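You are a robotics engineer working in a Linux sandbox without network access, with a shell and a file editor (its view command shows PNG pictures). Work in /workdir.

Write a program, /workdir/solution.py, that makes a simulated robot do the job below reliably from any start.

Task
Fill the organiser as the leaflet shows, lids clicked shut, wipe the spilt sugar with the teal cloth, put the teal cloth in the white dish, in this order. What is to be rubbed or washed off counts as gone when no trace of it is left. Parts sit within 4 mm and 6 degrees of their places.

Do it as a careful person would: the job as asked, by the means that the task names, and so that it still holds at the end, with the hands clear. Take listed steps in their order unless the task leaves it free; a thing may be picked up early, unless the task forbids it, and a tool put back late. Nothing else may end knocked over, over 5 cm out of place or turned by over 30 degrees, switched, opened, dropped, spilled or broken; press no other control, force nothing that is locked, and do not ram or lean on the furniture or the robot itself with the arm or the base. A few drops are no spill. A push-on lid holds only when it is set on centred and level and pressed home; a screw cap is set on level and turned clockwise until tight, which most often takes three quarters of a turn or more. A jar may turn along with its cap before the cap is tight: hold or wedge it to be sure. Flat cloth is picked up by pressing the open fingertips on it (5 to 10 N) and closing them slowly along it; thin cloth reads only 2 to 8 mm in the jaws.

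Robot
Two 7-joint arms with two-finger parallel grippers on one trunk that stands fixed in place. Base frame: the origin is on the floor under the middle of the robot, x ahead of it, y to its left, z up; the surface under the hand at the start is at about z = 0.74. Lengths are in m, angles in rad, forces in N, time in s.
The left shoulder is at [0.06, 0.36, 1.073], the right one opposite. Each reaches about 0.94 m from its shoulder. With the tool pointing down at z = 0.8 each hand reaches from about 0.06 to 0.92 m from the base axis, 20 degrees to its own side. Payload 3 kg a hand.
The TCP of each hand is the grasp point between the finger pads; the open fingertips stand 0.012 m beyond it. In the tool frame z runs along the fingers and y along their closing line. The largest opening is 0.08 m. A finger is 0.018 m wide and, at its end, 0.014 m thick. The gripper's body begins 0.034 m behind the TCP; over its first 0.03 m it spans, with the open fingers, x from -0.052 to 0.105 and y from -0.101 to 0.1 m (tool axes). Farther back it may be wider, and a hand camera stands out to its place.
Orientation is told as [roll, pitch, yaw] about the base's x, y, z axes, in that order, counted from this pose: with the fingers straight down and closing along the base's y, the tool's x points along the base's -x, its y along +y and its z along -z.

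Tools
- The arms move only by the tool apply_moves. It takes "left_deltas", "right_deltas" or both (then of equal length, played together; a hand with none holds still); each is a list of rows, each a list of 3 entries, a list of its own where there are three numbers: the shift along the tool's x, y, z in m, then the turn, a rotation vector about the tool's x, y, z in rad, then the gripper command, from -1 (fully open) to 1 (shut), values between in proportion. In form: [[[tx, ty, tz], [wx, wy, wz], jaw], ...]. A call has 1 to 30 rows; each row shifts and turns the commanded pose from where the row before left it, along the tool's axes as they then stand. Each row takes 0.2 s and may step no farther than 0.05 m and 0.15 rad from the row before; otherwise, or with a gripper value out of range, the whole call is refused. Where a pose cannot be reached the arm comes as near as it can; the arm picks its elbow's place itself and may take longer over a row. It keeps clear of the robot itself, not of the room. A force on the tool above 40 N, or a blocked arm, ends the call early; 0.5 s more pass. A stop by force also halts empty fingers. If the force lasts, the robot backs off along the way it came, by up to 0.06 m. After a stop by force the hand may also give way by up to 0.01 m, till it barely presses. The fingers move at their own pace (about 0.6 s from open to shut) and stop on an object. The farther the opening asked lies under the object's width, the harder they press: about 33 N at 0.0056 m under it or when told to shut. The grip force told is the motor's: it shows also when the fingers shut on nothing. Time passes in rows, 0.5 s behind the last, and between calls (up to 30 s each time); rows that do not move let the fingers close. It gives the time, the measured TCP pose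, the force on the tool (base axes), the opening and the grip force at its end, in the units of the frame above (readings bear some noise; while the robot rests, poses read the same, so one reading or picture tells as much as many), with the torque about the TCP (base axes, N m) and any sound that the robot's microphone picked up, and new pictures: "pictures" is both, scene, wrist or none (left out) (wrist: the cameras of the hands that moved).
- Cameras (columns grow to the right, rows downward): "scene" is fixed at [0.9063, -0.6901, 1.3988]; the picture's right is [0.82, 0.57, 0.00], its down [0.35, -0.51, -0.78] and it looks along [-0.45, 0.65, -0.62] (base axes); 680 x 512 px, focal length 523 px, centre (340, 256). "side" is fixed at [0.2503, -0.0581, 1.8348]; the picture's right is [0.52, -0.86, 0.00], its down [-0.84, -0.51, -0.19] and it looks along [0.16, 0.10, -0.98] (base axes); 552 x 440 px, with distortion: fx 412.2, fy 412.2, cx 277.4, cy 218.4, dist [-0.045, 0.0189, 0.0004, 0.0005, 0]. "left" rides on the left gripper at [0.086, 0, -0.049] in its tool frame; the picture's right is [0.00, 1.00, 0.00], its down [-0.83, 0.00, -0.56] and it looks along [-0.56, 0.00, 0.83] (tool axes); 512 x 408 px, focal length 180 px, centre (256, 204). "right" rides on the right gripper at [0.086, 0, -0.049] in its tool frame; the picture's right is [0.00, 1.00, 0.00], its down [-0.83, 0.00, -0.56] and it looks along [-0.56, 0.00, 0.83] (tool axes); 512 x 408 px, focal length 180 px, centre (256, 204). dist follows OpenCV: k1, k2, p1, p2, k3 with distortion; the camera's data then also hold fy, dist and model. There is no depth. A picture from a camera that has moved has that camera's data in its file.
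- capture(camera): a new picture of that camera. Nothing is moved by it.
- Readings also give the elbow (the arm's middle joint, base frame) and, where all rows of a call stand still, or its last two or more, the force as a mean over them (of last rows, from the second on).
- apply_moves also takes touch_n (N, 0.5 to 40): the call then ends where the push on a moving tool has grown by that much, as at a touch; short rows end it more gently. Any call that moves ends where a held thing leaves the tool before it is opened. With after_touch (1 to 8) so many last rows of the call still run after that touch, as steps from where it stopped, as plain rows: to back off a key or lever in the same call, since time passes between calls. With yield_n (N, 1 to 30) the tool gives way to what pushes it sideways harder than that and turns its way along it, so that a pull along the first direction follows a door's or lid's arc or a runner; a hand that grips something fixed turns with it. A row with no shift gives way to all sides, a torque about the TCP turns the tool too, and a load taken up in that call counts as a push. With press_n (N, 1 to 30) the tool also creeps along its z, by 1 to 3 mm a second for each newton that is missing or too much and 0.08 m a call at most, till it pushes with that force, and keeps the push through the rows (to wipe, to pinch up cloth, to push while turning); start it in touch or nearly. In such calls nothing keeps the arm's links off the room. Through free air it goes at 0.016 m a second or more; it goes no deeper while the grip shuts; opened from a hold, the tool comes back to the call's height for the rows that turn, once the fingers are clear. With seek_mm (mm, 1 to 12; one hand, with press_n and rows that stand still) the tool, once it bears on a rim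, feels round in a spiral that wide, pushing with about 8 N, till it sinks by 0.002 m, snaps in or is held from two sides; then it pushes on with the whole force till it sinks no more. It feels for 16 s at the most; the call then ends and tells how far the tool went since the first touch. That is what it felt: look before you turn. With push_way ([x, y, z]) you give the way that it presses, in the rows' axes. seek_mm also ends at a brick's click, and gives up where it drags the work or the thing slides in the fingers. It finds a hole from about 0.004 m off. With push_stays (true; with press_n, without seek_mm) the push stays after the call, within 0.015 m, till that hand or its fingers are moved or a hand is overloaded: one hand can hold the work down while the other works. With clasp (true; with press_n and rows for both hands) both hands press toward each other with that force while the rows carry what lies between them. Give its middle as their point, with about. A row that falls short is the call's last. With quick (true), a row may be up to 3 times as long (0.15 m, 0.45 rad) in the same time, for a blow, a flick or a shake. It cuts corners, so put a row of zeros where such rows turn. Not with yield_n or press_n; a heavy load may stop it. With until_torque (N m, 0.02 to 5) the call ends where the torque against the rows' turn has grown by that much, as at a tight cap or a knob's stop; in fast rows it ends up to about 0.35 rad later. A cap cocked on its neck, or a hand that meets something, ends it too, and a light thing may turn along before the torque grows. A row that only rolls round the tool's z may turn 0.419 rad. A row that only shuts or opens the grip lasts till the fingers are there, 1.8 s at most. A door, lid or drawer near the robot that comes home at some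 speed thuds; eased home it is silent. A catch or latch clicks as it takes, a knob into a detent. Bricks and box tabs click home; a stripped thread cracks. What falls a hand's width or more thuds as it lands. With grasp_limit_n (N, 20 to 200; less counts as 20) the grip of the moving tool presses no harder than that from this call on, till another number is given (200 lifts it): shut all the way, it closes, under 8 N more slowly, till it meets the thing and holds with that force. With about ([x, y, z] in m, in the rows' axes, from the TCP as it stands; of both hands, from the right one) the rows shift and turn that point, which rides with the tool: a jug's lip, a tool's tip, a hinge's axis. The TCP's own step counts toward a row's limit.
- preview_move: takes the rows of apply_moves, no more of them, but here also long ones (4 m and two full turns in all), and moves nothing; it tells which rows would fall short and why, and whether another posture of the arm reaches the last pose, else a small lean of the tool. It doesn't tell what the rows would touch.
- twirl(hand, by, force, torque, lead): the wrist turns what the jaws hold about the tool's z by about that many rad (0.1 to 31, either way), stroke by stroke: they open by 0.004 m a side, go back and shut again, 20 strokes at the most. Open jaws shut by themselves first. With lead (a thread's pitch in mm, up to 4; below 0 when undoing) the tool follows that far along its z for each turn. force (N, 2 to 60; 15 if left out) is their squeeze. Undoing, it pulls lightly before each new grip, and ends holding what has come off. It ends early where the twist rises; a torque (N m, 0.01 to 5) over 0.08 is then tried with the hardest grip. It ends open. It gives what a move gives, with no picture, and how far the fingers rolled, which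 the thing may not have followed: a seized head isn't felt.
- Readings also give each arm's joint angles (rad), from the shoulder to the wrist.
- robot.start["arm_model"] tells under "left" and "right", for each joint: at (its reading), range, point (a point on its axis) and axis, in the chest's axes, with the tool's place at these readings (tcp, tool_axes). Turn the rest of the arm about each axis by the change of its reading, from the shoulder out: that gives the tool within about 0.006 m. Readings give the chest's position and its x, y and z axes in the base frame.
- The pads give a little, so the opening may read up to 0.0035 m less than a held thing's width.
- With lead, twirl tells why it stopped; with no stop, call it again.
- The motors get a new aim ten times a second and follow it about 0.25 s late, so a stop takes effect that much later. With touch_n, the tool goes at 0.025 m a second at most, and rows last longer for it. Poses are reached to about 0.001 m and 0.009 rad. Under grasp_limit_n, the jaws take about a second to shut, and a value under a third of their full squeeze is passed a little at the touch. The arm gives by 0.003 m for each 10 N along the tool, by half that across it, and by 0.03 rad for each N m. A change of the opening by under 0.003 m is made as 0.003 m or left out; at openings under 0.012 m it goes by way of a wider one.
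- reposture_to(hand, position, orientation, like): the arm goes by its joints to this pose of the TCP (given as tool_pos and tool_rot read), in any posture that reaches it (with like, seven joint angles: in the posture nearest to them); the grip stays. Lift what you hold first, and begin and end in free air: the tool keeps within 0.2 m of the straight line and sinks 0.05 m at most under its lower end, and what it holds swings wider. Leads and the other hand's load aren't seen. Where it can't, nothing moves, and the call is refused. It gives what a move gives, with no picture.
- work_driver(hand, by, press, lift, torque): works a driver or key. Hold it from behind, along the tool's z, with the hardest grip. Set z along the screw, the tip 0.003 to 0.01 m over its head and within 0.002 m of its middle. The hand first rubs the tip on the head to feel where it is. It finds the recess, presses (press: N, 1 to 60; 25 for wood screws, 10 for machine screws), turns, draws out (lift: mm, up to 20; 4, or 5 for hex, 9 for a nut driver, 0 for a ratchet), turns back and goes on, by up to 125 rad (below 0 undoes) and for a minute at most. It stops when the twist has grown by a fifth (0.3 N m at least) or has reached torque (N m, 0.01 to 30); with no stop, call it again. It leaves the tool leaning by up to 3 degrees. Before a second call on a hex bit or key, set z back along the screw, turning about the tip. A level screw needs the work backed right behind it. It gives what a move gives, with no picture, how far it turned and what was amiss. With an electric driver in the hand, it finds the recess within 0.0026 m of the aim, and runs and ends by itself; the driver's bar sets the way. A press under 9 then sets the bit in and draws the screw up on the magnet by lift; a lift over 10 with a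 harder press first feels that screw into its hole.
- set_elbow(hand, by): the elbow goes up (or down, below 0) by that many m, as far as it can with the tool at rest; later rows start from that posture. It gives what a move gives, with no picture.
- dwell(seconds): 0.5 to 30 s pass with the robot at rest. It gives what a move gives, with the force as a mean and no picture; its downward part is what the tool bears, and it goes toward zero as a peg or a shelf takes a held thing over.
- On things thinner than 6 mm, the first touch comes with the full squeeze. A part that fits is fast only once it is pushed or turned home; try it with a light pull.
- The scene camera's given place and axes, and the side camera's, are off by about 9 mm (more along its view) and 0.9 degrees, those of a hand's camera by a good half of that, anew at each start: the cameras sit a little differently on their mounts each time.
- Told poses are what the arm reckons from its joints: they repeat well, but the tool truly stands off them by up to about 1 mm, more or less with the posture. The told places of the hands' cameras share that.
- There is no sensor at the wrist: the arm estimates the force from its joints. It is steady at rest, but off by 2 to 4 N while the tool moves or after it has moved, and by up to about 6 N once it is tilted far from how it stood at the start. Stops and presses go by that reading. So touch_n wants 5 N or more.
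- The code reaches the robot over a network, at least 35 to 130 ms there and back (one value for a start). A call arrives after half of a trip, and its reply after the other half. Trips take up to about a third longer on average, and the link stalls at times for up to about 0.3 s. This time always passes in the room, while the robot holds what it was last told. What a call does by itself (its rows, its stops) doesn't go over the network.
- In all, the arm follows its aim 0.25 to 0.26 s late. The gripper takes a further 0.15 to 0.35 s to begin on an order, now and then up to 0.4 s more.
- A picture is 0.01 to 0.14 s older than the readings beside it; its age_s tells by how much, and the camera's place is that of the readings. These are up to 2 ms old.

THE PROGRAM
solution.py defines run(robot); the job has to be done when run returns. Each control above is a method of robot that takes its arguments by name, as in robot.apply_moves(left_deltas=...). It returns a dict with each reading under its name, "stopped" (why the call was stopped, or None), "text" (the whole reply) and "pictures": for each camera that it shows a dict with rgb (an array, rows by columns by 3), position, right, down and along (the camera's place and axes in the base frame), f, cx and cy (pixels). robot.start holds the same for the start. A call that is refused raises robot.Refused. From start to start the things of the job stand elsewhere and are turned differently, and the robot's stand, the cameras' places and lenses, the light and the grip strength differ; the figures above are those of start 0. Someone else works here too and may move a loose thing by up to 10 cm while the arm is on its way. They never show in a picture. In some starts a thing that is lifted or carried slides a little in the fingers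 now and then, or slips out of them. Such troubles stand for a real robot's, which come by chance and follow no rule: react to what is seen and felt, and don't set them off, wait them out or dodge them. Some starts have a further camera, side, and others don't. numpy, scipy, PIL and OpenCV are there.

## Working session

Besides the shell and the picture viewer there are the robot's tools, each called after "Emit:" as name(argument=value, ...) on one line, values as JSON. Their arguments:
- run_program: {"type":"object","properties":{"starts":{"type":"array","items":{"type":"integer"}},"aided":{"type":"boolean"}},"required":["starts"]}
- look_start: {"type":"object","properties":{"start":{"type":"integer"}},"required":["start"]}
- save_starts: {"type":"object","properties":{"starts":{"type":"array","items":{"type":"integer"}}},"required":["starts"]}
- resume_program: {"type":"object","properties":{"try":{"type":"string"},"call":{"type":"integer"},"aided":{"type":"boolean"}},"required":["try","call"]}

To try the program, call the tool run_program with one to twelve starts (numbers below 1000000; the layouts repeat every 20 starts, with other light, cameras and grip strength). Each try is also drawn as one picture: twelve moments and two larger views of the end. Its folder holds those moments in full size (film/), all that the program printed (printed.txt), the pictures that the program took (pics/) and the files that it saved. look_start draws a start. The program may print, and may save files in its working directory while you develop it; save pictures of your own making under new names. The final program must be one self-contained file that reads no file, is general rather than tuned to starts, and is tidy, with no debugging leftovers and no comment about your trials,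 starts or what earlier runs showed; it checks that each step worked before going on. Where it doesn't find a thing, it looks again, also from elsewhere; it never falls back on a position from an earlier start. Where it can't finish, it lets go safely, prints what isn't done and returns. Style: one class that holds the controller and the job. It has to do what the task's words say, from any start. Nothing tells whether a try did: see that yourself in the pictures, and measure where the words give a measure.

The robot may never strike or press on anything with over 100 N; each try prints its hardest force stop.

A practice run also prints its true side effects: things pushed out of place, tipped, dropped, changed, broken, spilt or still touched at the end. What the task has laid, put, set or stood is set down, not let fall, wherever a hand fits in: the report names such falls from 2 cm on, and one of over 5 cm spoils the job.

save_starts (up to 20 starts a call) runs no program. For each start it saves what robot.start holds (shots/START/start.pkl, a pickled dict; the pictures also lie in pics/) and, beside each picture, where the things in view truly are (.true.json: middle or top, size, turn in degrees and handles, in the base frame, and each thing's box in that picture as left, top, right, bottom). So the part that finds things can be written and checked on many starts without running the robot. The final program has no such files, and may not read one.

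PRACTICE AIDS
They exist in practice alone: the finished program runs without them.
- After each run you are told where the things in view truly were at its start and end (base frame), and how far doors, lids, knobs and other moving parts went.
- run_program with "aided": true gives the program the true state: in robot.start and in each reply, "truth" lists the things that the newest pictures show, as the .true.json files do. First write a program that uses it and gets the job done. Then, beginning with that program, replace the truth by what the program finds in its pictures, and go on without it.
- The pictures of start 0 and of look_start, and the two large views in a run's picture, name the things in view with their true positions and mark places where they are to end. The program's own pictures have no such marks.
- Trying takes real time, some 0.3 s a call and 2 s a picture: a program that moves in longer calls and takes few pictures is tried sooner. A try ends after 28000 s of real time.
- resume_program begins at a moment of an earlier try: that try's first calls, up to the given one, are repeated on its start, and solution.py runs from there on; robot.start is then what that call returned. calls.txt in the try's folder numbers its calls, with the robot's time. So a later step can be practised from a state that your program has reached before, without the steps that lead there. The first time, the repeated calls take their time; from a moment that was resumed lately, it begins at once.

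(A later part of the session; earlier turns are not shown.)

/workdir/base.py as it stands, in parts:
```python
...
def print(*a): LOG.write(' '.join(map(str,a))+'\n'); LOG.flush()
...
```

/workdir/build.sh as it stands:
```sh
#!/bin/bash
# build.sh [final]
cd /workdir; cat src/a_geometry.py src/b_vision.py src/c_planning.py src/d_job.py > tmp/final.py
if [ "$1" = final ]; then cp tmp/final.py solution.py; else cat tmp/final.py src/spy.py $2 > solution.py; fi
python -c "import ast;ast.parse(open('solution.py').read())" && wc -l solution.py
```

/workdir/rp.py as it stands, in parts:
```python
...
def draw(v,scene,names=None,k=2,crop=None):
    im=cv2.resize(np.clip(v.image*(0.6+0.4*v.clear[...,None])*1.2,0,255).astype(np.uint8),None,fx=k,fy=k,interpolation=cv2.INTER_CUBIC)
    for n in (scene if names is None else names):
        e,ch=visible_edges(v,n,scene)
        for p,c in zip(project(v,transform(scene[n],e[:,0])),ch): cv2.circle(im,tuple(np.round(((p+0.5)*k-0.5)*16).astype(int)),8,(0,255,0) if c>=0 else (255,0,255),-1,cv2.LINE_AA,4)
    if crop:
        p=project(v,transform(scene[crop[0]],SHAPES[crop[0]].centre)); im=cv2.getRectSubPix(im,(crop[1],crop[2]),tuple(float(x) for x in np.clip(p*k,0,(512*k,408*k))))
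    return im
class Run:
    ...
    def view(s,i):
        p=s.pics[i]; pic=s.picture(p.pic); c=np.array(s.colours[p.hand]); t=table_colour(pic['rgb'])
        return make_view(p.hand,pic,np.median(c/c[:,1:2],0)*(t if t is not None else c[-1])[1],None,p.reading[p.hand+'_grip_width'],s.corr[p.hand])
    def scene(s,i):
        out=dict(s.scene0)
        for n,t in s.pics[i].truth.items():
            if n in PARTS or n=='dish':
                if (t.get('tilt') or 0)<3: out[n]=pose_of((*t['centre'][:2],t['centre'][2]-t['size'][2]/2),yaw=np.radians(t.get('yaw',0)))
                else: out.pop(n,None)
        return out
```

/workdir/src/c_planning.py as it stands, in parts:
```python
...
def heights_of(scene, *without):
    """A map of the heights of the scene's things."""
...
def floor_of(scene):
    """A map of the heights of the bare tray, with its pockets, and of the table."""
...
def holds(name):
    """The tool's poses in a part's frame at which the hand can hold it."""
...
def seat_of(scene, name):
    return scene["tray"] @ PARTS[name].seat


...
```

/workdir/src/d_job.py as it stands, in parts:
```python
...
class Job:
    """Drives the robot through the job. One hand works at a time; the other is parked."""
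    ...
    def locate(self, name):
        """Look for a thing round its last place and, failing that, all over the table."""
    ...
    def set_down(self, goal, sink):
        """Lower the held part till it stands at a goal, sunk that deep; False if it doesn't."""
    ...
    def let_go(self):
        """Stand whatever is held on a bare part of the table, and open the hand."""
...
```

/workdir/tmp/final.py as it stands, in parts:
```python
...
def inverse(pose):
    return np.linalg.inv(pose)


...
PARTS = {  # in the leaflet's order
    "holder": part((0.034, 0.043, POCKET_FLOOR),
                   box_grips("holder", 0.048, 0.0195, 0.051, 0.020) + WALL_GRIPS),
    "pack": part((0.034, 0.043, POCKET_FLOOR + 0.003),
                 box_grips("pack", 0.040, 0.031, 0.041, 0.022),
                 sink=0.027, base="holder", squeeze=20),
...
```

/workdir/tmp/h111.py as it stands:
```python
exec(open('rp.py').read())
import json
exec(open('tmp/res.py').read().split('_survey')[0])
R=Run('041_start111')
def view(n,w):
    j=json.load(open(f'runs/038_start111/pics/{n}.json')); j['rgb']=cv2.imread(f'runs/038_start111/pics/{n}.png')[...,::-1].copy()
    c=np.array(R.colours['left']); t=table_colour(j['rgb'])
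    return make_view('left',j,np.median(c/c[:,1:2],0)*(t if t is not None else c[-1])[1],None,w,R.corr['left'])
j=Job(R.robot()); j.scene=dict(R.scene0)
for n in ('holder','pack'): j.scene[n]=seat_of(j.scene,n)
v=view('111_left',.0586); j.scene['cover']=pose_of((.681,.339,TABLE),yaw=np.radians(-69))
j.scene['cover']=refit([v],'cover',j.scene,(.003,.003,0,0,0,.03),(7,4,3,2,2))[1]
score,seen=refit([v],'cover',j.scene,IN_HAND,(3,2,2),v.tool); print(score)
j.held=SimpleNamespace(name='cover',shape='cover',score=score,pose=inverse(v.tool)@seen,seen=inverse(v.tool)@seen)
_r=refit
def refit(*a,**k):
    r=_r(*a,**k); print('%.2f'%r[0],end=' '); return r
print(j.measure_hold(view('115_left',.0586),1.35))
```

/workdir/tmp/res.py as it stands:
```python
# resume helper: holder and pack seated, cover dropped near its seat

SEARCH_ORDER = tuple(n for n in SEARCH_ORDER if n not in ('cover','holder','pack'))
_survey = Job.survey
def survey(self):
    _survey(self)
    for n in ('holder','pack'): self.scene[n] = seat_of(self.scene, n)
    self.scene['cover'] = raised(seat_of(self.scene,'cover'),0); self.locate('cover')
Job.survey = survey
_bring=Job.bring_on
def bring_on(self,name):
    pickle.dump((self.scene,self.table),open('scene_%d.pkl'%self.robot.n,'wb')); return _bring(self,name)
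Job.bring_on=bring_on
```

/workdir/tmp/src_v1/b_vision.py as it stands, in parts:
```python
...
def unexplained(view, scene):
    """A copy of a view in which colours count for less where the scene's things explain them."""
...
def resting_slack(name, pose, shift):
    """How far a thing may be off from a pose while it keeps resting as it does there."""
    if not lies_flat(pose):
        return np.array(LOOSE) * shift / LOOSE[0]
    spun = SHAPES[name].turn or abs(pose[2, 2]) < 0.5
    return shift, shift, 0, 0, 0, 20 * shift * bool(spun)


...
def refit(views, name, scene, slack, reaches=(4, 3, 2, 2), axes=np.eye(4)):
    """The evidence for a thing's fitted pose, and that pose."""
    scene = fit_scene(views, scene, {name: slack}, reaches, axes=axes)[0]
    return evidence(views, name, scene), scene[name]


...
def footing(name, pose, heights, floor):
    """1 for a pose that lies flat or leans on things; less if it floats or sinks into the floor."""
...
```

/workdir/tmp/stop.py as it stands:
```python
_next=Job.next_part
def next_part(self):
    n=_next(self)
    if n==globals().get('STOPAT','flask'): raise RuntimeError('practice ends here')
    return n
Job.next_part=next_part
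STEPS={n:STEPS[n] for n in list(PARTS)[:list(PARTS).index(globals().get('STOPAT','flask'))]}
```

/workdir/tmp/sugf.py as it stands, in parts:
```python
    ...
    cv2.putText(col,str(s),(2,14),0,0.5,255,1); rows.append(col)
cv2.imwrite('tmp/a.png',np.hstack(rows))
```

```bash
cd /workdir; cat >> tmp/h111.py <<'E'
j.held=SimpleNamespace(name='cover',shape='cover',score=score,pose=inverse(v.tool)@seen,seen=inverse(v.tool)@seen,width=.0586,hold=holds('cover')[6])
import base64
open('tmp/res2.py','w').write('''
import base64
def survey(self):
    self.mounts,self.scene,self.table,self.table_colours,self.held=pickle.loads(base64.b64decode(%r))
    self.hand='left'; self.openings['left']=0; self.done={'holder','pack'}
    print(self.set_down(seat_of(self.scene,'cover'),0.033)); self.let_go(); self.locate('cover')
Job.survey=survey
'''%base64.b64encode(pickle.dumps((R.corr,j.scene,R.table,R.colours,j.held))))
E
python tmp/h111.py; ./build.sh dev "tmp/res2.py tmp/stop.py"
```

```text
1.016524590265485
0.05 0.07 0.05 0.09 0.10 0.05 0.07 0.10 0.06 0.07 0.08 0.08 False
2116 solution.py
```

Emit:
resume_program(try="038_start111", call=92, aided=true)

```text
start 111: the program ran to its end; ended at 300 s after 51 calls; force stops 0; side effects: none; picture: runs/043_start111/film.png
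truly, at the start (base frame, m): tissue holder middle [0.731, 0.144, 0.755], turned 47.0 degrees; tissue pack middle [0.462, 0.071, 0.763], turned 108.0 degrees; peach flask middle [0.536, -0.178, 0.8], turned -124.0 degrees; soy sauce cruet middle [0.568, -0.001, 0.783], turned 53.0 degrees; vinegar cruet middle [0.632, -0.231, 0.783], turned -63.0 degrees; toothpick pot middle [0.482, -0.328, 0.77], turned 79.0 degrees; tissue cover middle [0.681, 0.339, 0.762], turned -69.0 degrees; toothpick cap middle [0.41, -0.2, 0.752], turned -45.0 degrees; teal cloth middle [0.478, 0.241, 0.745], its own corners [[0.424, 0.293, 0.741], [0.422, 0.287, 0.744], [0.421, 0.285, 0.746], [0.429, 0.291, 0.749]], 28% lying open; spilt sugar middle [0.495, -0.1, 0.74], turned 90.0 degrees; white dish top [0.663, -0.462, 0.743], turned 98.0 degrees; white dish middle [0.663, -0.462, 0.748], turned -82.0 degrees
truly, at the end (base frame, m): tissue holder middle [0.704, -0.032, 0.761], turned 90.0 degrees; tissue pack middle [0.704, -0.032, 0.773], turned 90.0 degrees; peach flask middle [0.536, -0.178, 0.8], turned -124.0 degrees; soy sauce cruet middle [0.568, -0.001, 0.783], turned 53.0 degrees; vinegar cruet middle [0.632, -0.231, 0.783], turned -63.0 degrees; toothpick pot middle [0.482, -0.328, 0.77], turned 79.0 degrees; tissue cover middle [0.704, -0.032, 0.784], turned -90.0 degrees; toothpick cap middle [0.41, -0.2, 0.752], turned -45.0 degrees; teal cloth middle [0.478, 0.241, 0.745], its own corners [[0.424, 0.293, 0.741], [0.422, 0.287, 0.744], [0.421, 0.285, 0.746], [0.429, 0.291, 0.749]], 28% lying open; spilt sugar middle [0.495, -0.1, 0.74], turned 90.0 degrees; white dish top [0.663, -0.462, 0.743], turned 98.0 degrees
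False
Stopped: practice ends here.
```

```bash
cd /workdir; python an3.py 043; cat runs/043_start111/log.txt | grep -v " pic \|look_cl\|choose \[\]" | grep -v "t=1[0-9] t.* 99[0-9]\.\| 10[0-9][0-9]\.[0-9]\] " | cut -c1-170 | head -32
```

```text
== 043_start111 False Stopped: practice ends here. 
   : set_down!@3/
> set_down . 0.033
 #2  left=27 t 180.3 [702.7 -32.4 845.8] [0.3 0.3 90.0] F [2.5 -0.7 0.4] w 0.0 q3 -0.79  
 #3  left=8 t 182.5 [702.3 -32.2 979.8] [0.3 0.3 90.0] F [2.4 -0.1 -0.9] w 0.0 q3 -0.88  
< set_down  FAIL  cpu 0.1
> let_go
< let_go  None  cpu 0.0
> locate cover
  #4  left=30 t 189.1 [352.7 558.9 1100.0] [-0.1 -0.2 3.1] F [1.5 -0.9 -1.0] w 0.0 q3 -0.92  
   found cover 0.90 next 0.00 [687.0 176.4 760.9]
  < recognise cover True err[-1.0 -0.6 -1.1][-0.1] cpu 7.9
   found cover 0.91 next 0.00 [687.1 176.5 760.6]
  < recognise cover True err[-0.9 -0.5 -1.4][-0.1] cpu 15.8
< locate  None  cpu 25.8
> bring_on cover
 < choose list21 plan(('cover', 'left', 4) seat c0.1 -82/-0>-90/0 [703.1 -32.2 792.0])  cpu 0.0
 > approach plan(('cover', 'left', 4) seat c0.1 -82/-0>-90/0 [703.1 -32.2 792.0])
  #26  left=24 t 257.4 [686.7 176.4 889.5] [0.8 0.0 -82.1] F [1.3 -0.7 -0.8] w 0.0794 q3 0.39  
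  fit approach cover ev 0.91 moved [0.4 0.2 0.0] err[-0.5 -0.3 -1.4][0.0]
  fit approach cover ev 0.91 moved [0.4 0.2 0.0] err[-0.5 -0.3 -1.4][0.0]
  #28  left=4 t 259.1 [687.0 175.8 809.2] [0.9 0.0 -82.1] F [3.0 2.0 -1.1] w 0.0794 q3 0.33  
  fit approach cover ev 0.87 moved [-0.0 0.2 -0.0] err[-0.5 -0.2 -1.4][-0.1]
  fit approach cover ev 0.94 moved [-0.0 0.1 0.0] err[-0.5 -0.2 -1.4][-0.1]
  #31  touch_n=7 left=10 t 262.3 [687.6 176.5 768.9] [1.0 -0.5 -81.6] F [3.0 -0.7 0.5] w 0.0794 q3 0.30  
 < approach  True  cpu 0.4
 > grasp plan(('cover', 'left', 4) seat c0.1 -82/-0>-90/0 [703.1 -32.2 792.0])
  #32  grasp_limit_n=40 left=1 t 264.0 [687.6 176.5 768.9] [1.0 -0.5 -81.6] F [2.4 -1.0 2.5] w 0.0589 q3 0.30  
  fit grasp cover ev 0.85 moved [-0.6 0.1 0.7] err[-0.4 -0.1 -0.6][0.1]
 < grasp  True  cpu 0.2
 > set_down . 0.033
  #35  left=15 t 267.9 [702.2 -32.6 845.0] [0.0 -0.4 -89.6] F [1.8 -1.0 -0.9] w 0.0589 q3 0.38  
  < measure_hold . True ev 0.80/0.85 err[-0.5 -0.2 -0.9][-0.1] cpu 0.2
  #37  touch_n=7 left=28 t 274.7 [702.8 -33.5 792.1] [0.8 -0.3 -89.6] F [1.2 -0.7 0.1] w 0.0589 q3 0.35 STOP 
```

```bash
cd /workdir; sed -i "s/self.set_down(seat_of(self.scene,'cover'),0.033)/self.set_down(seat_of(self.scene,'cover')@pose_of(yaw=np.pi),0.033)/" tmp/res2.py; ./build.sh dev "tmp/res2.py tmp/stop.py"
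```

```text
2116 solution.py
```

Emit:
resume_program(try="038_start111", call=92, aided=true)

```text
start 111: the program ran to its end; ended at 425 s after 103 calls; force stops 0; side effects: none; picture: runs/044_start111/film.png
truly, at the start (base frame, m): tissue holder middle [0.731, 0.144, 0.755], turned 47.0 degrees; tissue pack middle [0.462, 0.071, 0.763], turned 108.0 degrees; peach flask middle [0.536, -0.178, 0.8], turned -124.0 degrees; soy sauce cruet middle [0.568, -0.001, 0.783], turned 53.0 degrees; vinegar cruet middle [0.632, -0.231, 0.783], turned -63.0 degrees; toothpick pot middle [0.482, -0.328, 0.77], turned 79.0 degrees; tissue cover middle [0.681, 0.339, 0.762], turned -69.0 degrees; toothpick cap middle [0.41, -0.2, 0.752], turned -45.0 degrees; teal cloth middle [0.478, 0.241, 0.745], its own corners [[0.424, 0.293, 0.741], [0.422, 0.287, 0.744], [0.421, 0.285, 0.746], [0.429, 0.291, 0.749]], 28% lying open; spilt sugar middle [0.495, -0.1, 0.74], turned 90.0 degrees; white dish top [0.663, -0.462, 0.743], turned 98.0 degrees; white dish middle [0.663, -0.462, 0.748], turned -82.0 degrees
truly, at the end (base frame, m): tissue holder middle [0.703, -0.032, 0.761], turned 90.0 degrees; tissue pack middle [0.704, -0.033, 0.773], turned 90.0 degrees; peach flask middle [0.536, -0.178, 0.8], turned -124.0 degrees; soy sauce cruet middle [0.568, -0.001, 0.783], turned 53.0 degrees; vinegar cruet middle [0.632, -0.231, 0.783], turned -63.0 degrees; toothpick pot middle [0.482, -0.328, 0.77], turned 79.0 degrees; tissue cover middle [0.703, -0.032, 0.784], turned -90.0 degrees; toothpick cap middle [0.41, -0.2, 0.752], turned -45.0 degrees; teal cloth middle [0.478, 0.241, 0.745], its own corners [[0.424, 0.293, 0.741], [0.422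, 0.287, 0.744], [0.421, 0.285, 0.746], [0.429, 0.291, 0.749]], 28% lying open; spilt sugar middle [0.495, -0.1, 0.74], turned 90.0 degrees; white dish top [0.663, -0.462, 0.743], turned 98.0 degrees
False
Stopped: practice ends here.
```

```bash
cd /workdir; python an3.py 044; cat runs/044_start111/log.txt | grep -v " pic \|look_cl\|choose \[\]" | grep -v "t=1[0-9] t.* 99[0-9]\.\| 10[0-9][0-9]\.[0-9]\] " | cut -c1-170 | head -22
```

```text
== 044_start111 False Stopped: practice ends here. 
   : slid[-0.4 -0.1 56.2]@3/0 set_down!@3/0 LEFT THE TOOL@5/0 
   cover: RELAY@18/4 release!@55/14 found cover 0.51 FAIL err[-1.0 -0.4 -1.2][0.1]@63/18
> set_down . 0.033
 #2  left=6 t 177.8 [704.3 -32.6 847.4] [0.5 0.7 -90.0] F [-0.2 -3.5 22.3] w 0.0586 q3 -0.33  
 < measure_hold . FAIL ev 0.14/1.02 err[0.5 -36.2 -75.2][-0.8] tilt 0/80 HOLD CHANGED[-0.4 -0.1 56.2] cpu 0.2
< set_down  FAIL  cpu 0.4
> let_go
 #5  left=15 t 179.5 [704.0 -32.0 852.3] [0.0 0.9 -90.2] F [0.4 -1.2 -1.0] w 0.0 q3 -0.33 STOP ['stopped in row 1 (left hand): the held thing left the tool; the commanded
 #6 dwell seconds=1.5 t 181.6 [704.1 -31.9 852.4] [0.0 0.9 -90.2] F [0.5 -0.5 -0.9] w 0.0 q3 -0.33  
 MOVED cover [0.706, 0.004, 0.864] [0.706, -0.004, 0.861] 90
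 #7  left=8 t 183.7 [703.6 -32.0 979.6] [0.0 0.8 -90.2] F [2.2 0.5 0.4] w 0.0 q3 -0.34  
< let_go  None  cpu 0.1
> locate cover
   found cover 0.67 next 0.00 [706.2 -5.1 860.5]
  < recognise cover True err[0.2 -1.1 -0.5][41.6] tilt 90/90 cpu 9.2
< locate  None  cpu 10.2
> bring_on cover
  #17  left=6 t 218.0 [338.9 578.9 1102.9] [0.1 0.2 0.0] F [4.0 0.5 -0.2] w 0.0 q3 -0.91  
 < choose list1030 plan(('cover', 'left', 20) RELAY c9.2 -91/-36>-90/-36 [660.0 190.1 856.3])  cpu 0.1
 > approach plan(('cover', 'left', 20) RELAY c9.2 -91/-36>-90/-36 [660.0 190.1 856.3])
  fit approach cover ev 1.04 moved [-0.8 0.4 0.0] err[-0.3 -0.7 -0.5][42.4] tilt 90/90
  fit approach cover ev 1.04 moved [-0.8 0.5 0.0] err[-0.3 -0.7 -0.5][42.4] tilt 90/90
  #24  left=3 t 230.7 [705.9 6.7 952.3] [0.1 -36.5 -90.6] F [3.8 0.1 0.3] w 0.0794 q3 0.35  
  fit approach cover ev 1.10 moved [0.1 0.1 0.0] err[-0.2 -0.5 -0.5][42.6] tilt 90/90
```

```bash
cd /workdir; cat > tmp/t.py <<'E'
exec(open('rp.py').read())
exec(open('tmp/res.py').read().split('_survey')[0])
R=Run('042_start111'); sc=R.scene(67); V=[R.view(i) for i in (64,65,66,67)]
P=sc.pop('cover'); U=[unexplained(v,sc) for v in V]
H,F=heights_of(sc),floor_of(sc)
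print('truth pose ev',refit(U,'cover',{**sc,'cover':P},resting_slack('cover',P,.001))[0],refit(V,'cover',{**sc,'cover':P},resting_slack('cover',P,.001))[0],'footing',footing('cover',P,H,F))
for n in PARTS:
    s={k:seat_of(sc,k) for k in list(PARTS)[:list(PARTS).index(n)]}; s['tray']=sc['tray']
    print(n,footing(n,seat_of(sc,n),heights_of(s),floor_of(s)))
ims=[draw(R.view(i),{**sc,'cover':P},['cover'],2,('cover',500,500)) for i in (62,63,64)]
cv2.imwrite('tmp/a.png',np.hstack(ims)[...,::-1])
E
python tmp/t.py; grep -n "def unexplained" -A22 src/b_vision.py
```

```text
truth pose ev 0.45811211990817996 0.8054920950910636 footing 1.0
holder 1.0
pack 1.0
cover 1.0
flask 1.0
soy 1.0
vinegar 1.0
pot 1.0
cap 1.0
128:def unexplained(view, scene):
129-    """A copy of a view in which colours count for less where the scene's things explain them."""
130-    explained = np.zeros(view.clear.shape, np.uint8)
131-    for name, pose in scene.items():
132-        for piece in SHAPES[name].solids:
133-            pixels = project(view, transform(pose, piece.corners))
134-            if piece.colour and np.abs(pixels).max() < 5000:
135-                mask = np.zeros_like(explained)
136-                paint(mask, pixels, 1, 2)
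137-                explained = np.maximum(explained, mask * view.odds[..., CHANNEL[piece.colour]])
138-    odds = np.uint8(view.odds * (1 - explained[..., None] * np.float32(0.5 / 255)))
139-    return SimpleNamespace(**{**vars(view), "odds": odds})
140-
141-
142-def colour_volume(views, colours, area, height):
143-    """For each voxel over an area, the mean odds of some colours over the views that show it."""
144-    axes = [np.arange(start, end, VOXEL)
145-            for start, end in zip((*area.min(axis=0), TABLE), (*area.max(axis=0), TABLE + height))]
146-    grid = np.stack(np.meshgrid(*axes, indexing="ij"), axis=-1).astype(np.float32)
147-    total = np.zeros((len(grid), grid[0].size // 3, len(colours) + 1), np.float32)
148-    for view in views:
149-        layers = np.dstack([*(view.odds[..., CHANNEL[colour]] * view.clear / 255
150-                              for colour in colours), view.clear])
```

View /workdir/tmp/a.png

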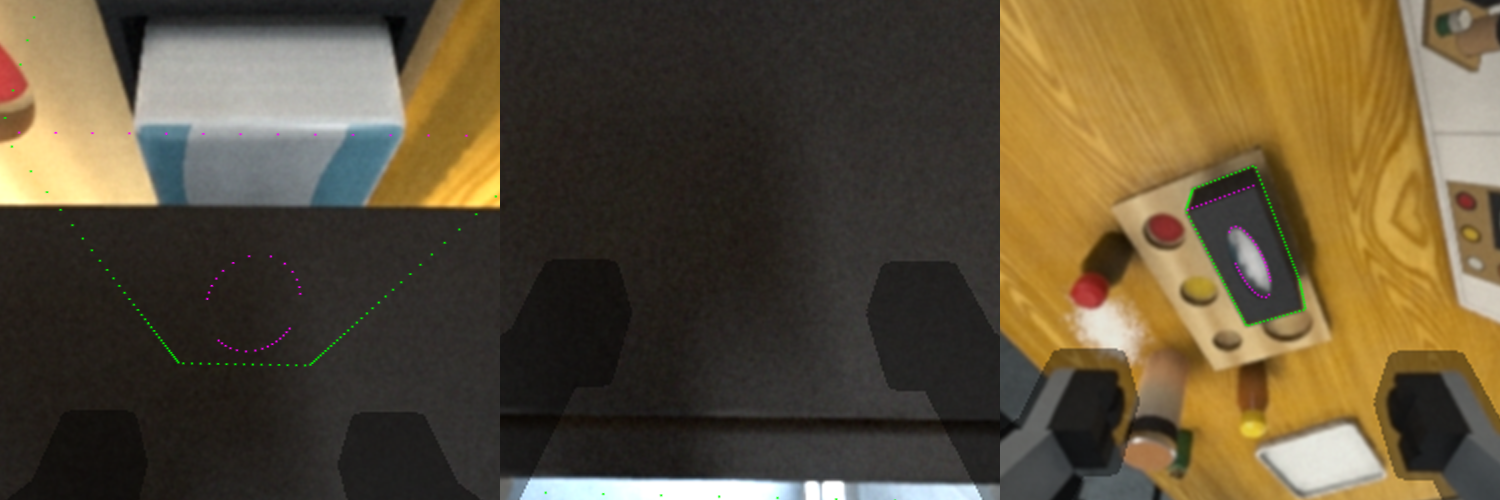

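```bash
cd /workdir && ls && cat build.sh && wc -l src/*.py && awk 'length>100' src/[a-d]*.py | head
```

```text
an.py
an2.py
an3.py
base.py
build.sh
colstat.py
data.py
dev.py
exp.py
expcore.py
expmain.py
fitshape.py
fittray.py
layouts.py
mkc.py
mkcal.py
mkinj.sh
pics
rp.py
runs
shots
solution.py
src
start0
swatch.py
t1.py
tmp
tp1.py
tv1.py
tv2.py
tv3.py
tv4.py
tv5.py
tv6.py
vt.py
#!/bin/bash
# build.sh [final]
cd /workdir; cat src/a_geometry.py src/b_vision.py src/c_planning.py src/d_job.py > tmp/final.py
if [ "$1" = final ]; then cp tmp/final.py solution.py; else cat tmp/final.py src/spy.py $2 > solution.py; fi
python -c "import ast;ast.parse(open('solution.py').read())" && wc -l solution.py
   391 src/a_geometry.py
   603 src/b_vision.py
   357 src/c_planning.py
   662 src/d_job.py
    23 src/inject.py
    89 src/spy.py
  2125 total
```

```bash
cd /workdir && cat src/d_job.py | head -340
```

```text
# -------------------------------------------------------------------------- the job

OVERVIEW = (((0.42, 0.30, 1.15), 0.55), ((0.60, 0.28, 1.15), 0.45), ((0.50, 0.18, 1.17), 0.0),
            ((0.47, 0.0, 1.15), 0.45))
OVERVIEW_TURNS = (0, 0.5, -0.5)
DEMANDS = (SURE, CONVINCING, CONVINCING, FAINT)  # the evidence needed, search after search
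FIVE_SIDES = ((-1.5, 0.1, 0.30), (-0.7, 0.5, 0.26), (0, 0, 0.26), (0.7, 0.5, 0.30),
              (1.5, 0.1, 0.28))
THREE_SIDES = ((-0.9, 0.3, 0.28), (0, 0.3, 0.28), (0.9, 0.3, 0.28))
FROM_HIGH = ((-1.4, 0.05, 0.34), (-0.5, 0.55, 0.31), (0.3, 0.05, 0.34), (1.4, 0.05, 0.34))
PAST_CLOTH = ((-0.055, -0.05, 0), (-0.11, 0, 0), (-0.055, 0.05, 0))
SEARCH_ORDER = ("leaflet", "dish", "cloth", "cover", "holder", "pack", "flask", "soy", "vinegar",
                "pot", "cap")
PRESSES = ((12, 0.001), (22, 0.001), (32, 0.001), (40, 0.001), (40, 0.003))
SHAKES = ((0.12, 0), (-0.12, 0.004), (0.2, 0.012), (-0.2, 0.012), (0.2, 0.012), (-0.2, 0.012))
IN_HAND = (0.002, 0.0005, 0.003, 0.003, 0.03, 0.003)
ON_MOUNT = (0.001, 0.001, 0.001, 0.002, 0.002, 0.002)
PARKED_JOINTS = [-0.67, -0.6, 0, 2.6, 0, 1.2, -0.67]
ATTEMPTS = 12
STEPS = {**{name: f"fit the {name}" for name in PARTS}, "sugar": "wipe up the sugar",
         "cloth": "put the cloth in the dish"}


class Job:
    """Drives the robot through the job. One hand works at a time; the other is parked."""

    def __init__(self, robot):
        self.robot = robot
        self.reading = robot.start
        self.hand = "left"
        self.openings = dict.fromkeys(HANDS, FULL_OPENING)
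        self.mounts = dict.fromkeys(HANDS)
        self.table_colours = {hand: [] for hand in HANDS}
        self.table = None
        self.scene = {}
        self.held = None
        self.heard_click = False
        self.searches = Counter()
        self.penalties = Counter()
        self.done = set()

    def run(self):
        try:
            self.survey()
            self.fill_organiser()
            self.wipe_up_sugar()
            self.put_cloth_in_dish()
        except Exception as problem:  # whatever it is, the load has to be set down
            print(f"Stopped: {problem}.")
        try:
            self.let_go()
            self.park()
        except self.robot.Refused as problem:
            print(f"The hand could not be moved clear: {problem}")
        for name, step in STEPS.items():
            if name not in self.done:
                print(f"Not done: {step}.")

    # ---- moving

    def tool(self):
        roll, tilt, yaw = self.reading[f"{self.hand}_tool_rot"]
        return tool_pose(self.reading[f"{self.hand}_tool_pos"], yaw, tilt, roll)

    def width(self):
        return self.reading[f"{self.hand}_grip_width"]

    def jaw(self):
        return 1 - 2 * self.openings[self.hand] / FULL_OPENING

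    def note(self, reading):
        self.reading = reading
        self.heard_click |= "snap" in reading["text"]

    def fell_short(self):
        return "out of reach" in self.reading["text"]

    def play(self, rows, **options):
        """Play rows with the working hand; False if they were stopped."""
        for first in range(0, len(rows), 30):
            options[f"{self.hand}_deltas"] = rows[first:first + 30]
            self.note(self.robot.apply_moves(**options))
            if self.reading["stopped"] or self.fell_short():
                return False
        return True

    def path(self, start, poses, pace, turn_pace=0.14):
        path = [start]
        for pose in poses:
            path += waypoints(self.hand, path[-1], pose, pace, turn_pace)
        return path

    def move(self, *poses, pace=0.04, **options):
        """Go through poses on straight lines; False if stopped."""
        path = self.path(self.tool(), poses, pace)
        return self.play(deltas(path + path[-1:], self.jaw()), **options)

    def lift(self, height):
        return self.move(raised(self.tool(), height), pace=0.02)

    def lower(self, start, pose, slow):
        """Come straight down on a pose, slowly over the last part; True if something was met."""
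        height = start[2, 3] - pose[2, 3]
        over = raised(pose, height)
        path = self.path(start, [over, over, raised(pose, min(slow, height))], 0.008)
        path += self.path(path[-1], [pose], 0.002)
        return not self.play(deltas(path, self.jaw()), touch_n=7)

    def set_opening(self, opening, **options):
        self.openings[self.hand] = opening
        self.play(deltas([np.eye(4)] * 2, self.jaw()), **options)

    def travel(self, end):
        """Go to a pose over the things on the table, low when loaded; False if it isn't reached."""
        if self.held:
            model, terrain = SHAPES[self.held.shape], terrain_of(self.scene, self.held.name)
            if model.turn:  # the end of a long thing dips if it swings in the fingers
                terrain[terrain > TABLE + 0.001] += 0.012
            body = [hand_points(self.width()), transform(self.held.pose, model.points[::3])]
            way = route(terrain, self.table, self.hand, self.tool(), end, np.vstack(body), TABLE)
            if not self.can_follow(way):
                return False
        else:
            way = route(terrain_of(self.scene), None, self.hand, self.tool(), end,
                        hand_points(FULL_OPENING), ABOVE_PARTS)
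        return self.move(*way) and np.linalg.norm((self.tool() - end)[:3, 3]) < 0.015

    def park(self):
        """Move the working hand aside and, if its arm has wound up, unwind it."""
        side = HANDS[self.hand]
        place = (0.34, 0.58 * side, 1.10)
        if not (there := self.travel(tool_pose(place))):
            self.lift(max(0, place[2] - self.tool()[2, 3]))
        if not there or self.wound_up():
            self.note(self.robot.reposture_to(
                hand=self.hand, position=list(place), orientation=[0, 0, 0],
                like=PARKED_JOINTS))

    def wound_up(self):
        angles = self.reading[f"{self.hand}_joint angles"]
        return abs(angles[2]) > 0.7 or abs(angles[4]) > 1.2 or angles[5] < 0

    def free_hands(self):
        """The hands that may move, the working one first."""
        return [self.hand] + [hand for hand in HANDS if hand != self.hand and not self.held]

    def use(self, hand):
        if not self.held and (hand != self.hand or self.wound_up() or self.fell_short()):
            self.park()
            self.hand = hand

    def can_follow(self, poses):
        """Whether the arm can lead the tool through some poses."""
        path = np.array(self.path(self.tool(), poses, 0.25, 0.9))
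        kept = np.linspace(0, len(path) - 1, min(31, len(path)), dtype=int)
        rows = deltas(path[kept], self.jaw())
        return "fall short" not in self.robot.preview_move(**{f"{self.hand}_deltas": rows})["text"]

    def reaches(self, *poses):
        """Whether the arm can come down on each of the poses in turn."""
        way = [step for pose in poses for step in (raised(pose, 0.12), pose, raised(pose, 0.12))]
        return self.can_follow(way[:-1])

    def choose(self, plans):
        """The cheapest plan that the arm can follow, with its hand made ready; or else None."""
        for _ in range(20):
            if not plans:
                break
            best = min(plans, key=lambda plan: plan.cost + self.penalties[plan.key]
                       + 0.3 * (plan.hand != self.hand))
            self.use(best.hand)
            if not self.reaches(best.pick):
                plans = [plan for plan in plans if plan.pick is not best.pick]
            elif not self.reaches(best.pick, best.place):
                plans = [plan for plan in plans if plan.place is not best.place]
            else:
                return best
            self.penalties[best.key] += 0.5
        return None

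    # ---- looking

    def look(self):
        picture = self.robot.capture(camera=self.hand)["pictures"][self.hand]
        colours = self.table_colours[self.hand]
        if (colour := table_colour(picture["rgb"])) is not None:
            colours.append(colour)
        colours = np.array(colours or [TABLE_COLOUR])
        balance = np.median(colours / colours[:, 1:2], axis=0) * colours[-1, 1]
        view = make_view(self.hand, picture, balance, self.tool(), self.width(),
                         self.mounts[self.hand])
        if self.held and self.held.name == "cloth":
            cloth = view.odds[..., [CHANNEL["teal"], CHANNEL["black"]]].max(axis=-1) > 150
            view.clear[cv2.dilate(np.uint8(cloth), None, iterations=4) > 0] = 0
        return view

    def look_from(self, poses):
        views = []
        for pose in poses:
            self.travel(pose)
            views.append(self.look())
        return views

    def look_round(self, point, angles=THREE_SIDES):
        aside = 0.55 if self.held else 0
        return self.look_from(viewpoints(terrain_of(self.scene), self.hand, point, angles, aside))

    def overview(self, turn):
        """Pictures of the whole table from high up, with both cameras."""
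        views = []
        for hand in self.free_hands():
            self.use(hand)
            for camera, tilt in OVERVIEW:
                pose = tool_pose((0, 0, 0), turn * HANDS[hand], tilt)
                camera = np.multiply(camera, (1, HANDS[hand], 1))
                views += self.look_from([shifted(pose, camera - (pose @ CAMERA_MOUNT)[:3, 3])])
        return views

    def survey(self):
        """Calibrate both cameras and find the table and everything on it."""
        for self.hand in HANDS:
            self.park()
        views = []
        for turn in OVERVIEW_TURNS:
            views += self.overview(turn)
            self.table = table_outline(views)
            if (all(self.recognise(name, views, self.table, 0) for name in ("leaflet", "tray"))
                    and all(self.calibrate(hand, views) for hand in self.free_hands())):
                break
        else:
            raise RuntimeError("the organiser's tray was not found")
        self.table = table_outline(views)
        for name in [name for name in SEARCH_ORDER if not self.recognise(name, views, self.table)]:
            self.locate(name)

    def calibrate(self, hand, overview):
        """Find how a camera sits on its mount from the tray's edges; False if they don't fit."""
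        self.use(hand)
        views = self.look_round(self.scene["tray"][:3, 3], FIVE_SIDES)
        views += [view for view in overview if view.hand == hand]
        scene, mount = self.scene, SimpleNamespace(camera=np.eye(4), tool=np.mean(
            [inverse(view.told) @ view.tool for view in views], axis=0))
        for view in views:
            view.pose = view.told
        for reaches in ((10, 8, 6, 4, 3), (4, 3, 2, 2)):
            scene, step = fit_scene(views, scene, {"tray": (0.02, 0.02, 0, 0, 0, 0.1)}, reaches,
                                    camera_slack=(0.01,) * 6)
            mount.camera = mount.camera @ step
            for view in views:
                correct_view(view, mount)
        if edge_hits(views, "tray", scene).mean() < 0.3:
            return False
        self.scene, self.mounts[hand] = scene, mount
        return True

    def recognise(self, name, views, area, least=CONVINCING):
        """Put a thing into the scene where the views show it best; False if they don't."""
        others = {other: pose for other, pose in self.scene.items() if other != name}
        if name == "cloth":
            found = [(1, find_cloth(views, area.mean(axis=0), np.ptp(area, axis=0).max()))]
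        else:
            views = [unexplained(view, others) for view in views]
            finder = find_fallen if name in PARTS and self.searches[name] else find_standing
            found = finder(views, name, others, self.table, area)
        score, pose = max(found, key=lambda entry: entry[0], default=(0, None))
        if score <= least or pose is None:
            return False
        self.scene[name] = pose
        return True

    def locate(self, name):
        """Look for a thing round its last place and, failing that, all over the table."""
        self.searches[name] += 1
        if name in self.scene and self.searches[name] % 4 and self.look_closely(name, SURE):
            return
        for turn, least in zip(OVERVIEW_TURNS, DEMANDS[1:]):
            self.recognise(name, self.overview(turn), self.table, FAINT)
            if name in self.scene and self.look_closely(name, least):
                return
        raise RuntimeError(f"the {name} was not found")

    def look_closely(self, name, least):
        """Look for a thing, and at its neighbours, from high round its last place."""
        views, model = [], SHAPES[name]
        for _ in range(2):
            point = np.append(transform(self.scene[name], model.centre)[:2], TABLE + 0.03)
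            self.use(min(HANDS, key=lambda hand: np.linalg.norm(point - SHOULDERS[hand])
                         + 0.2 * (hand != self.hand)))
            views += self.look_round(point, FROM_HIGH)
            area = point[:2] + np.array([[-1], [1]]) * (model.radius + 0.16)
            if not views or not self.recognise(name, views, area, least):
                return False
            if np.linalg.norm((transform(self.scene[name], model.centre) - point)[:2]) < 0.07:
                break
        self.find_missing(views, name)
        return True

    def confirm(self, views, name, shift):
        """The evidence in some views that a thing still rests about where the scene has it."""
        return refit(views, name, self.scene, resting_slack(name, self.scene[name], shift))[0]

    def find_missing(self, views, found):
        """Look for the parts that should show plainly in the views and don't; True if any."""
        missing = []
        for name in self.scene.keys() & PARTS.keys() - {found}:
            pose = self.scene[name]
            points = transform(pose, SHAPES[name].points[::20])
            others = {other: place for other, place in self.scene.items() if other != name}
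            plain = [view for view in views if in_sight(view, points, others).mean() > 0.7
                     and np.linalg.norm(pose[:3, 3] - view.pose[:3, 3]) < 0.45]
            if plain and self.searches[name] < 2 and self.confirm(plain, name, 0.002) < FAINT:
                missing.append(name)
        for name in sorted(missing):
            self.locate(name)
        return bool(missing)

    def look_at_tray(self):
        """A picture whose camera and tool are placed by the tray's edges in it."""
        view = self.look()
        step = fit_scene([view], self.scene, {"tray": FIXED}, (4, 3, 2, 2), ON_MOUNT)[1]
        view.tool = view.pose @ step @ inverse(view.pose) @ view.tool
        view.pose = view.pose @ step
        return view

    # ---- the organiser

    def seated(self, name):
        error = inverse(seat_of(self.scene, name)) @ self.scene[name]
        turn = SHAPES[name].turn and wrapped(heading(error), SHAPES[name].turn)
        return (np.linalg.norm(transform(error, SHAPES[name].centre) - SHAPES[name].centre) < 0.004
                and error[2, 2] > 0.996 and abs(turn) < 0.08)

    def next_part(self):
        """The first part in the leaflet's order that is still to be fitted, or else None."""
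        self.done = {name for name in self.done if self.seated(name)}
        return next((name for name in PARTS if name not in self.done), None)

    def fill_organiser(self):
```

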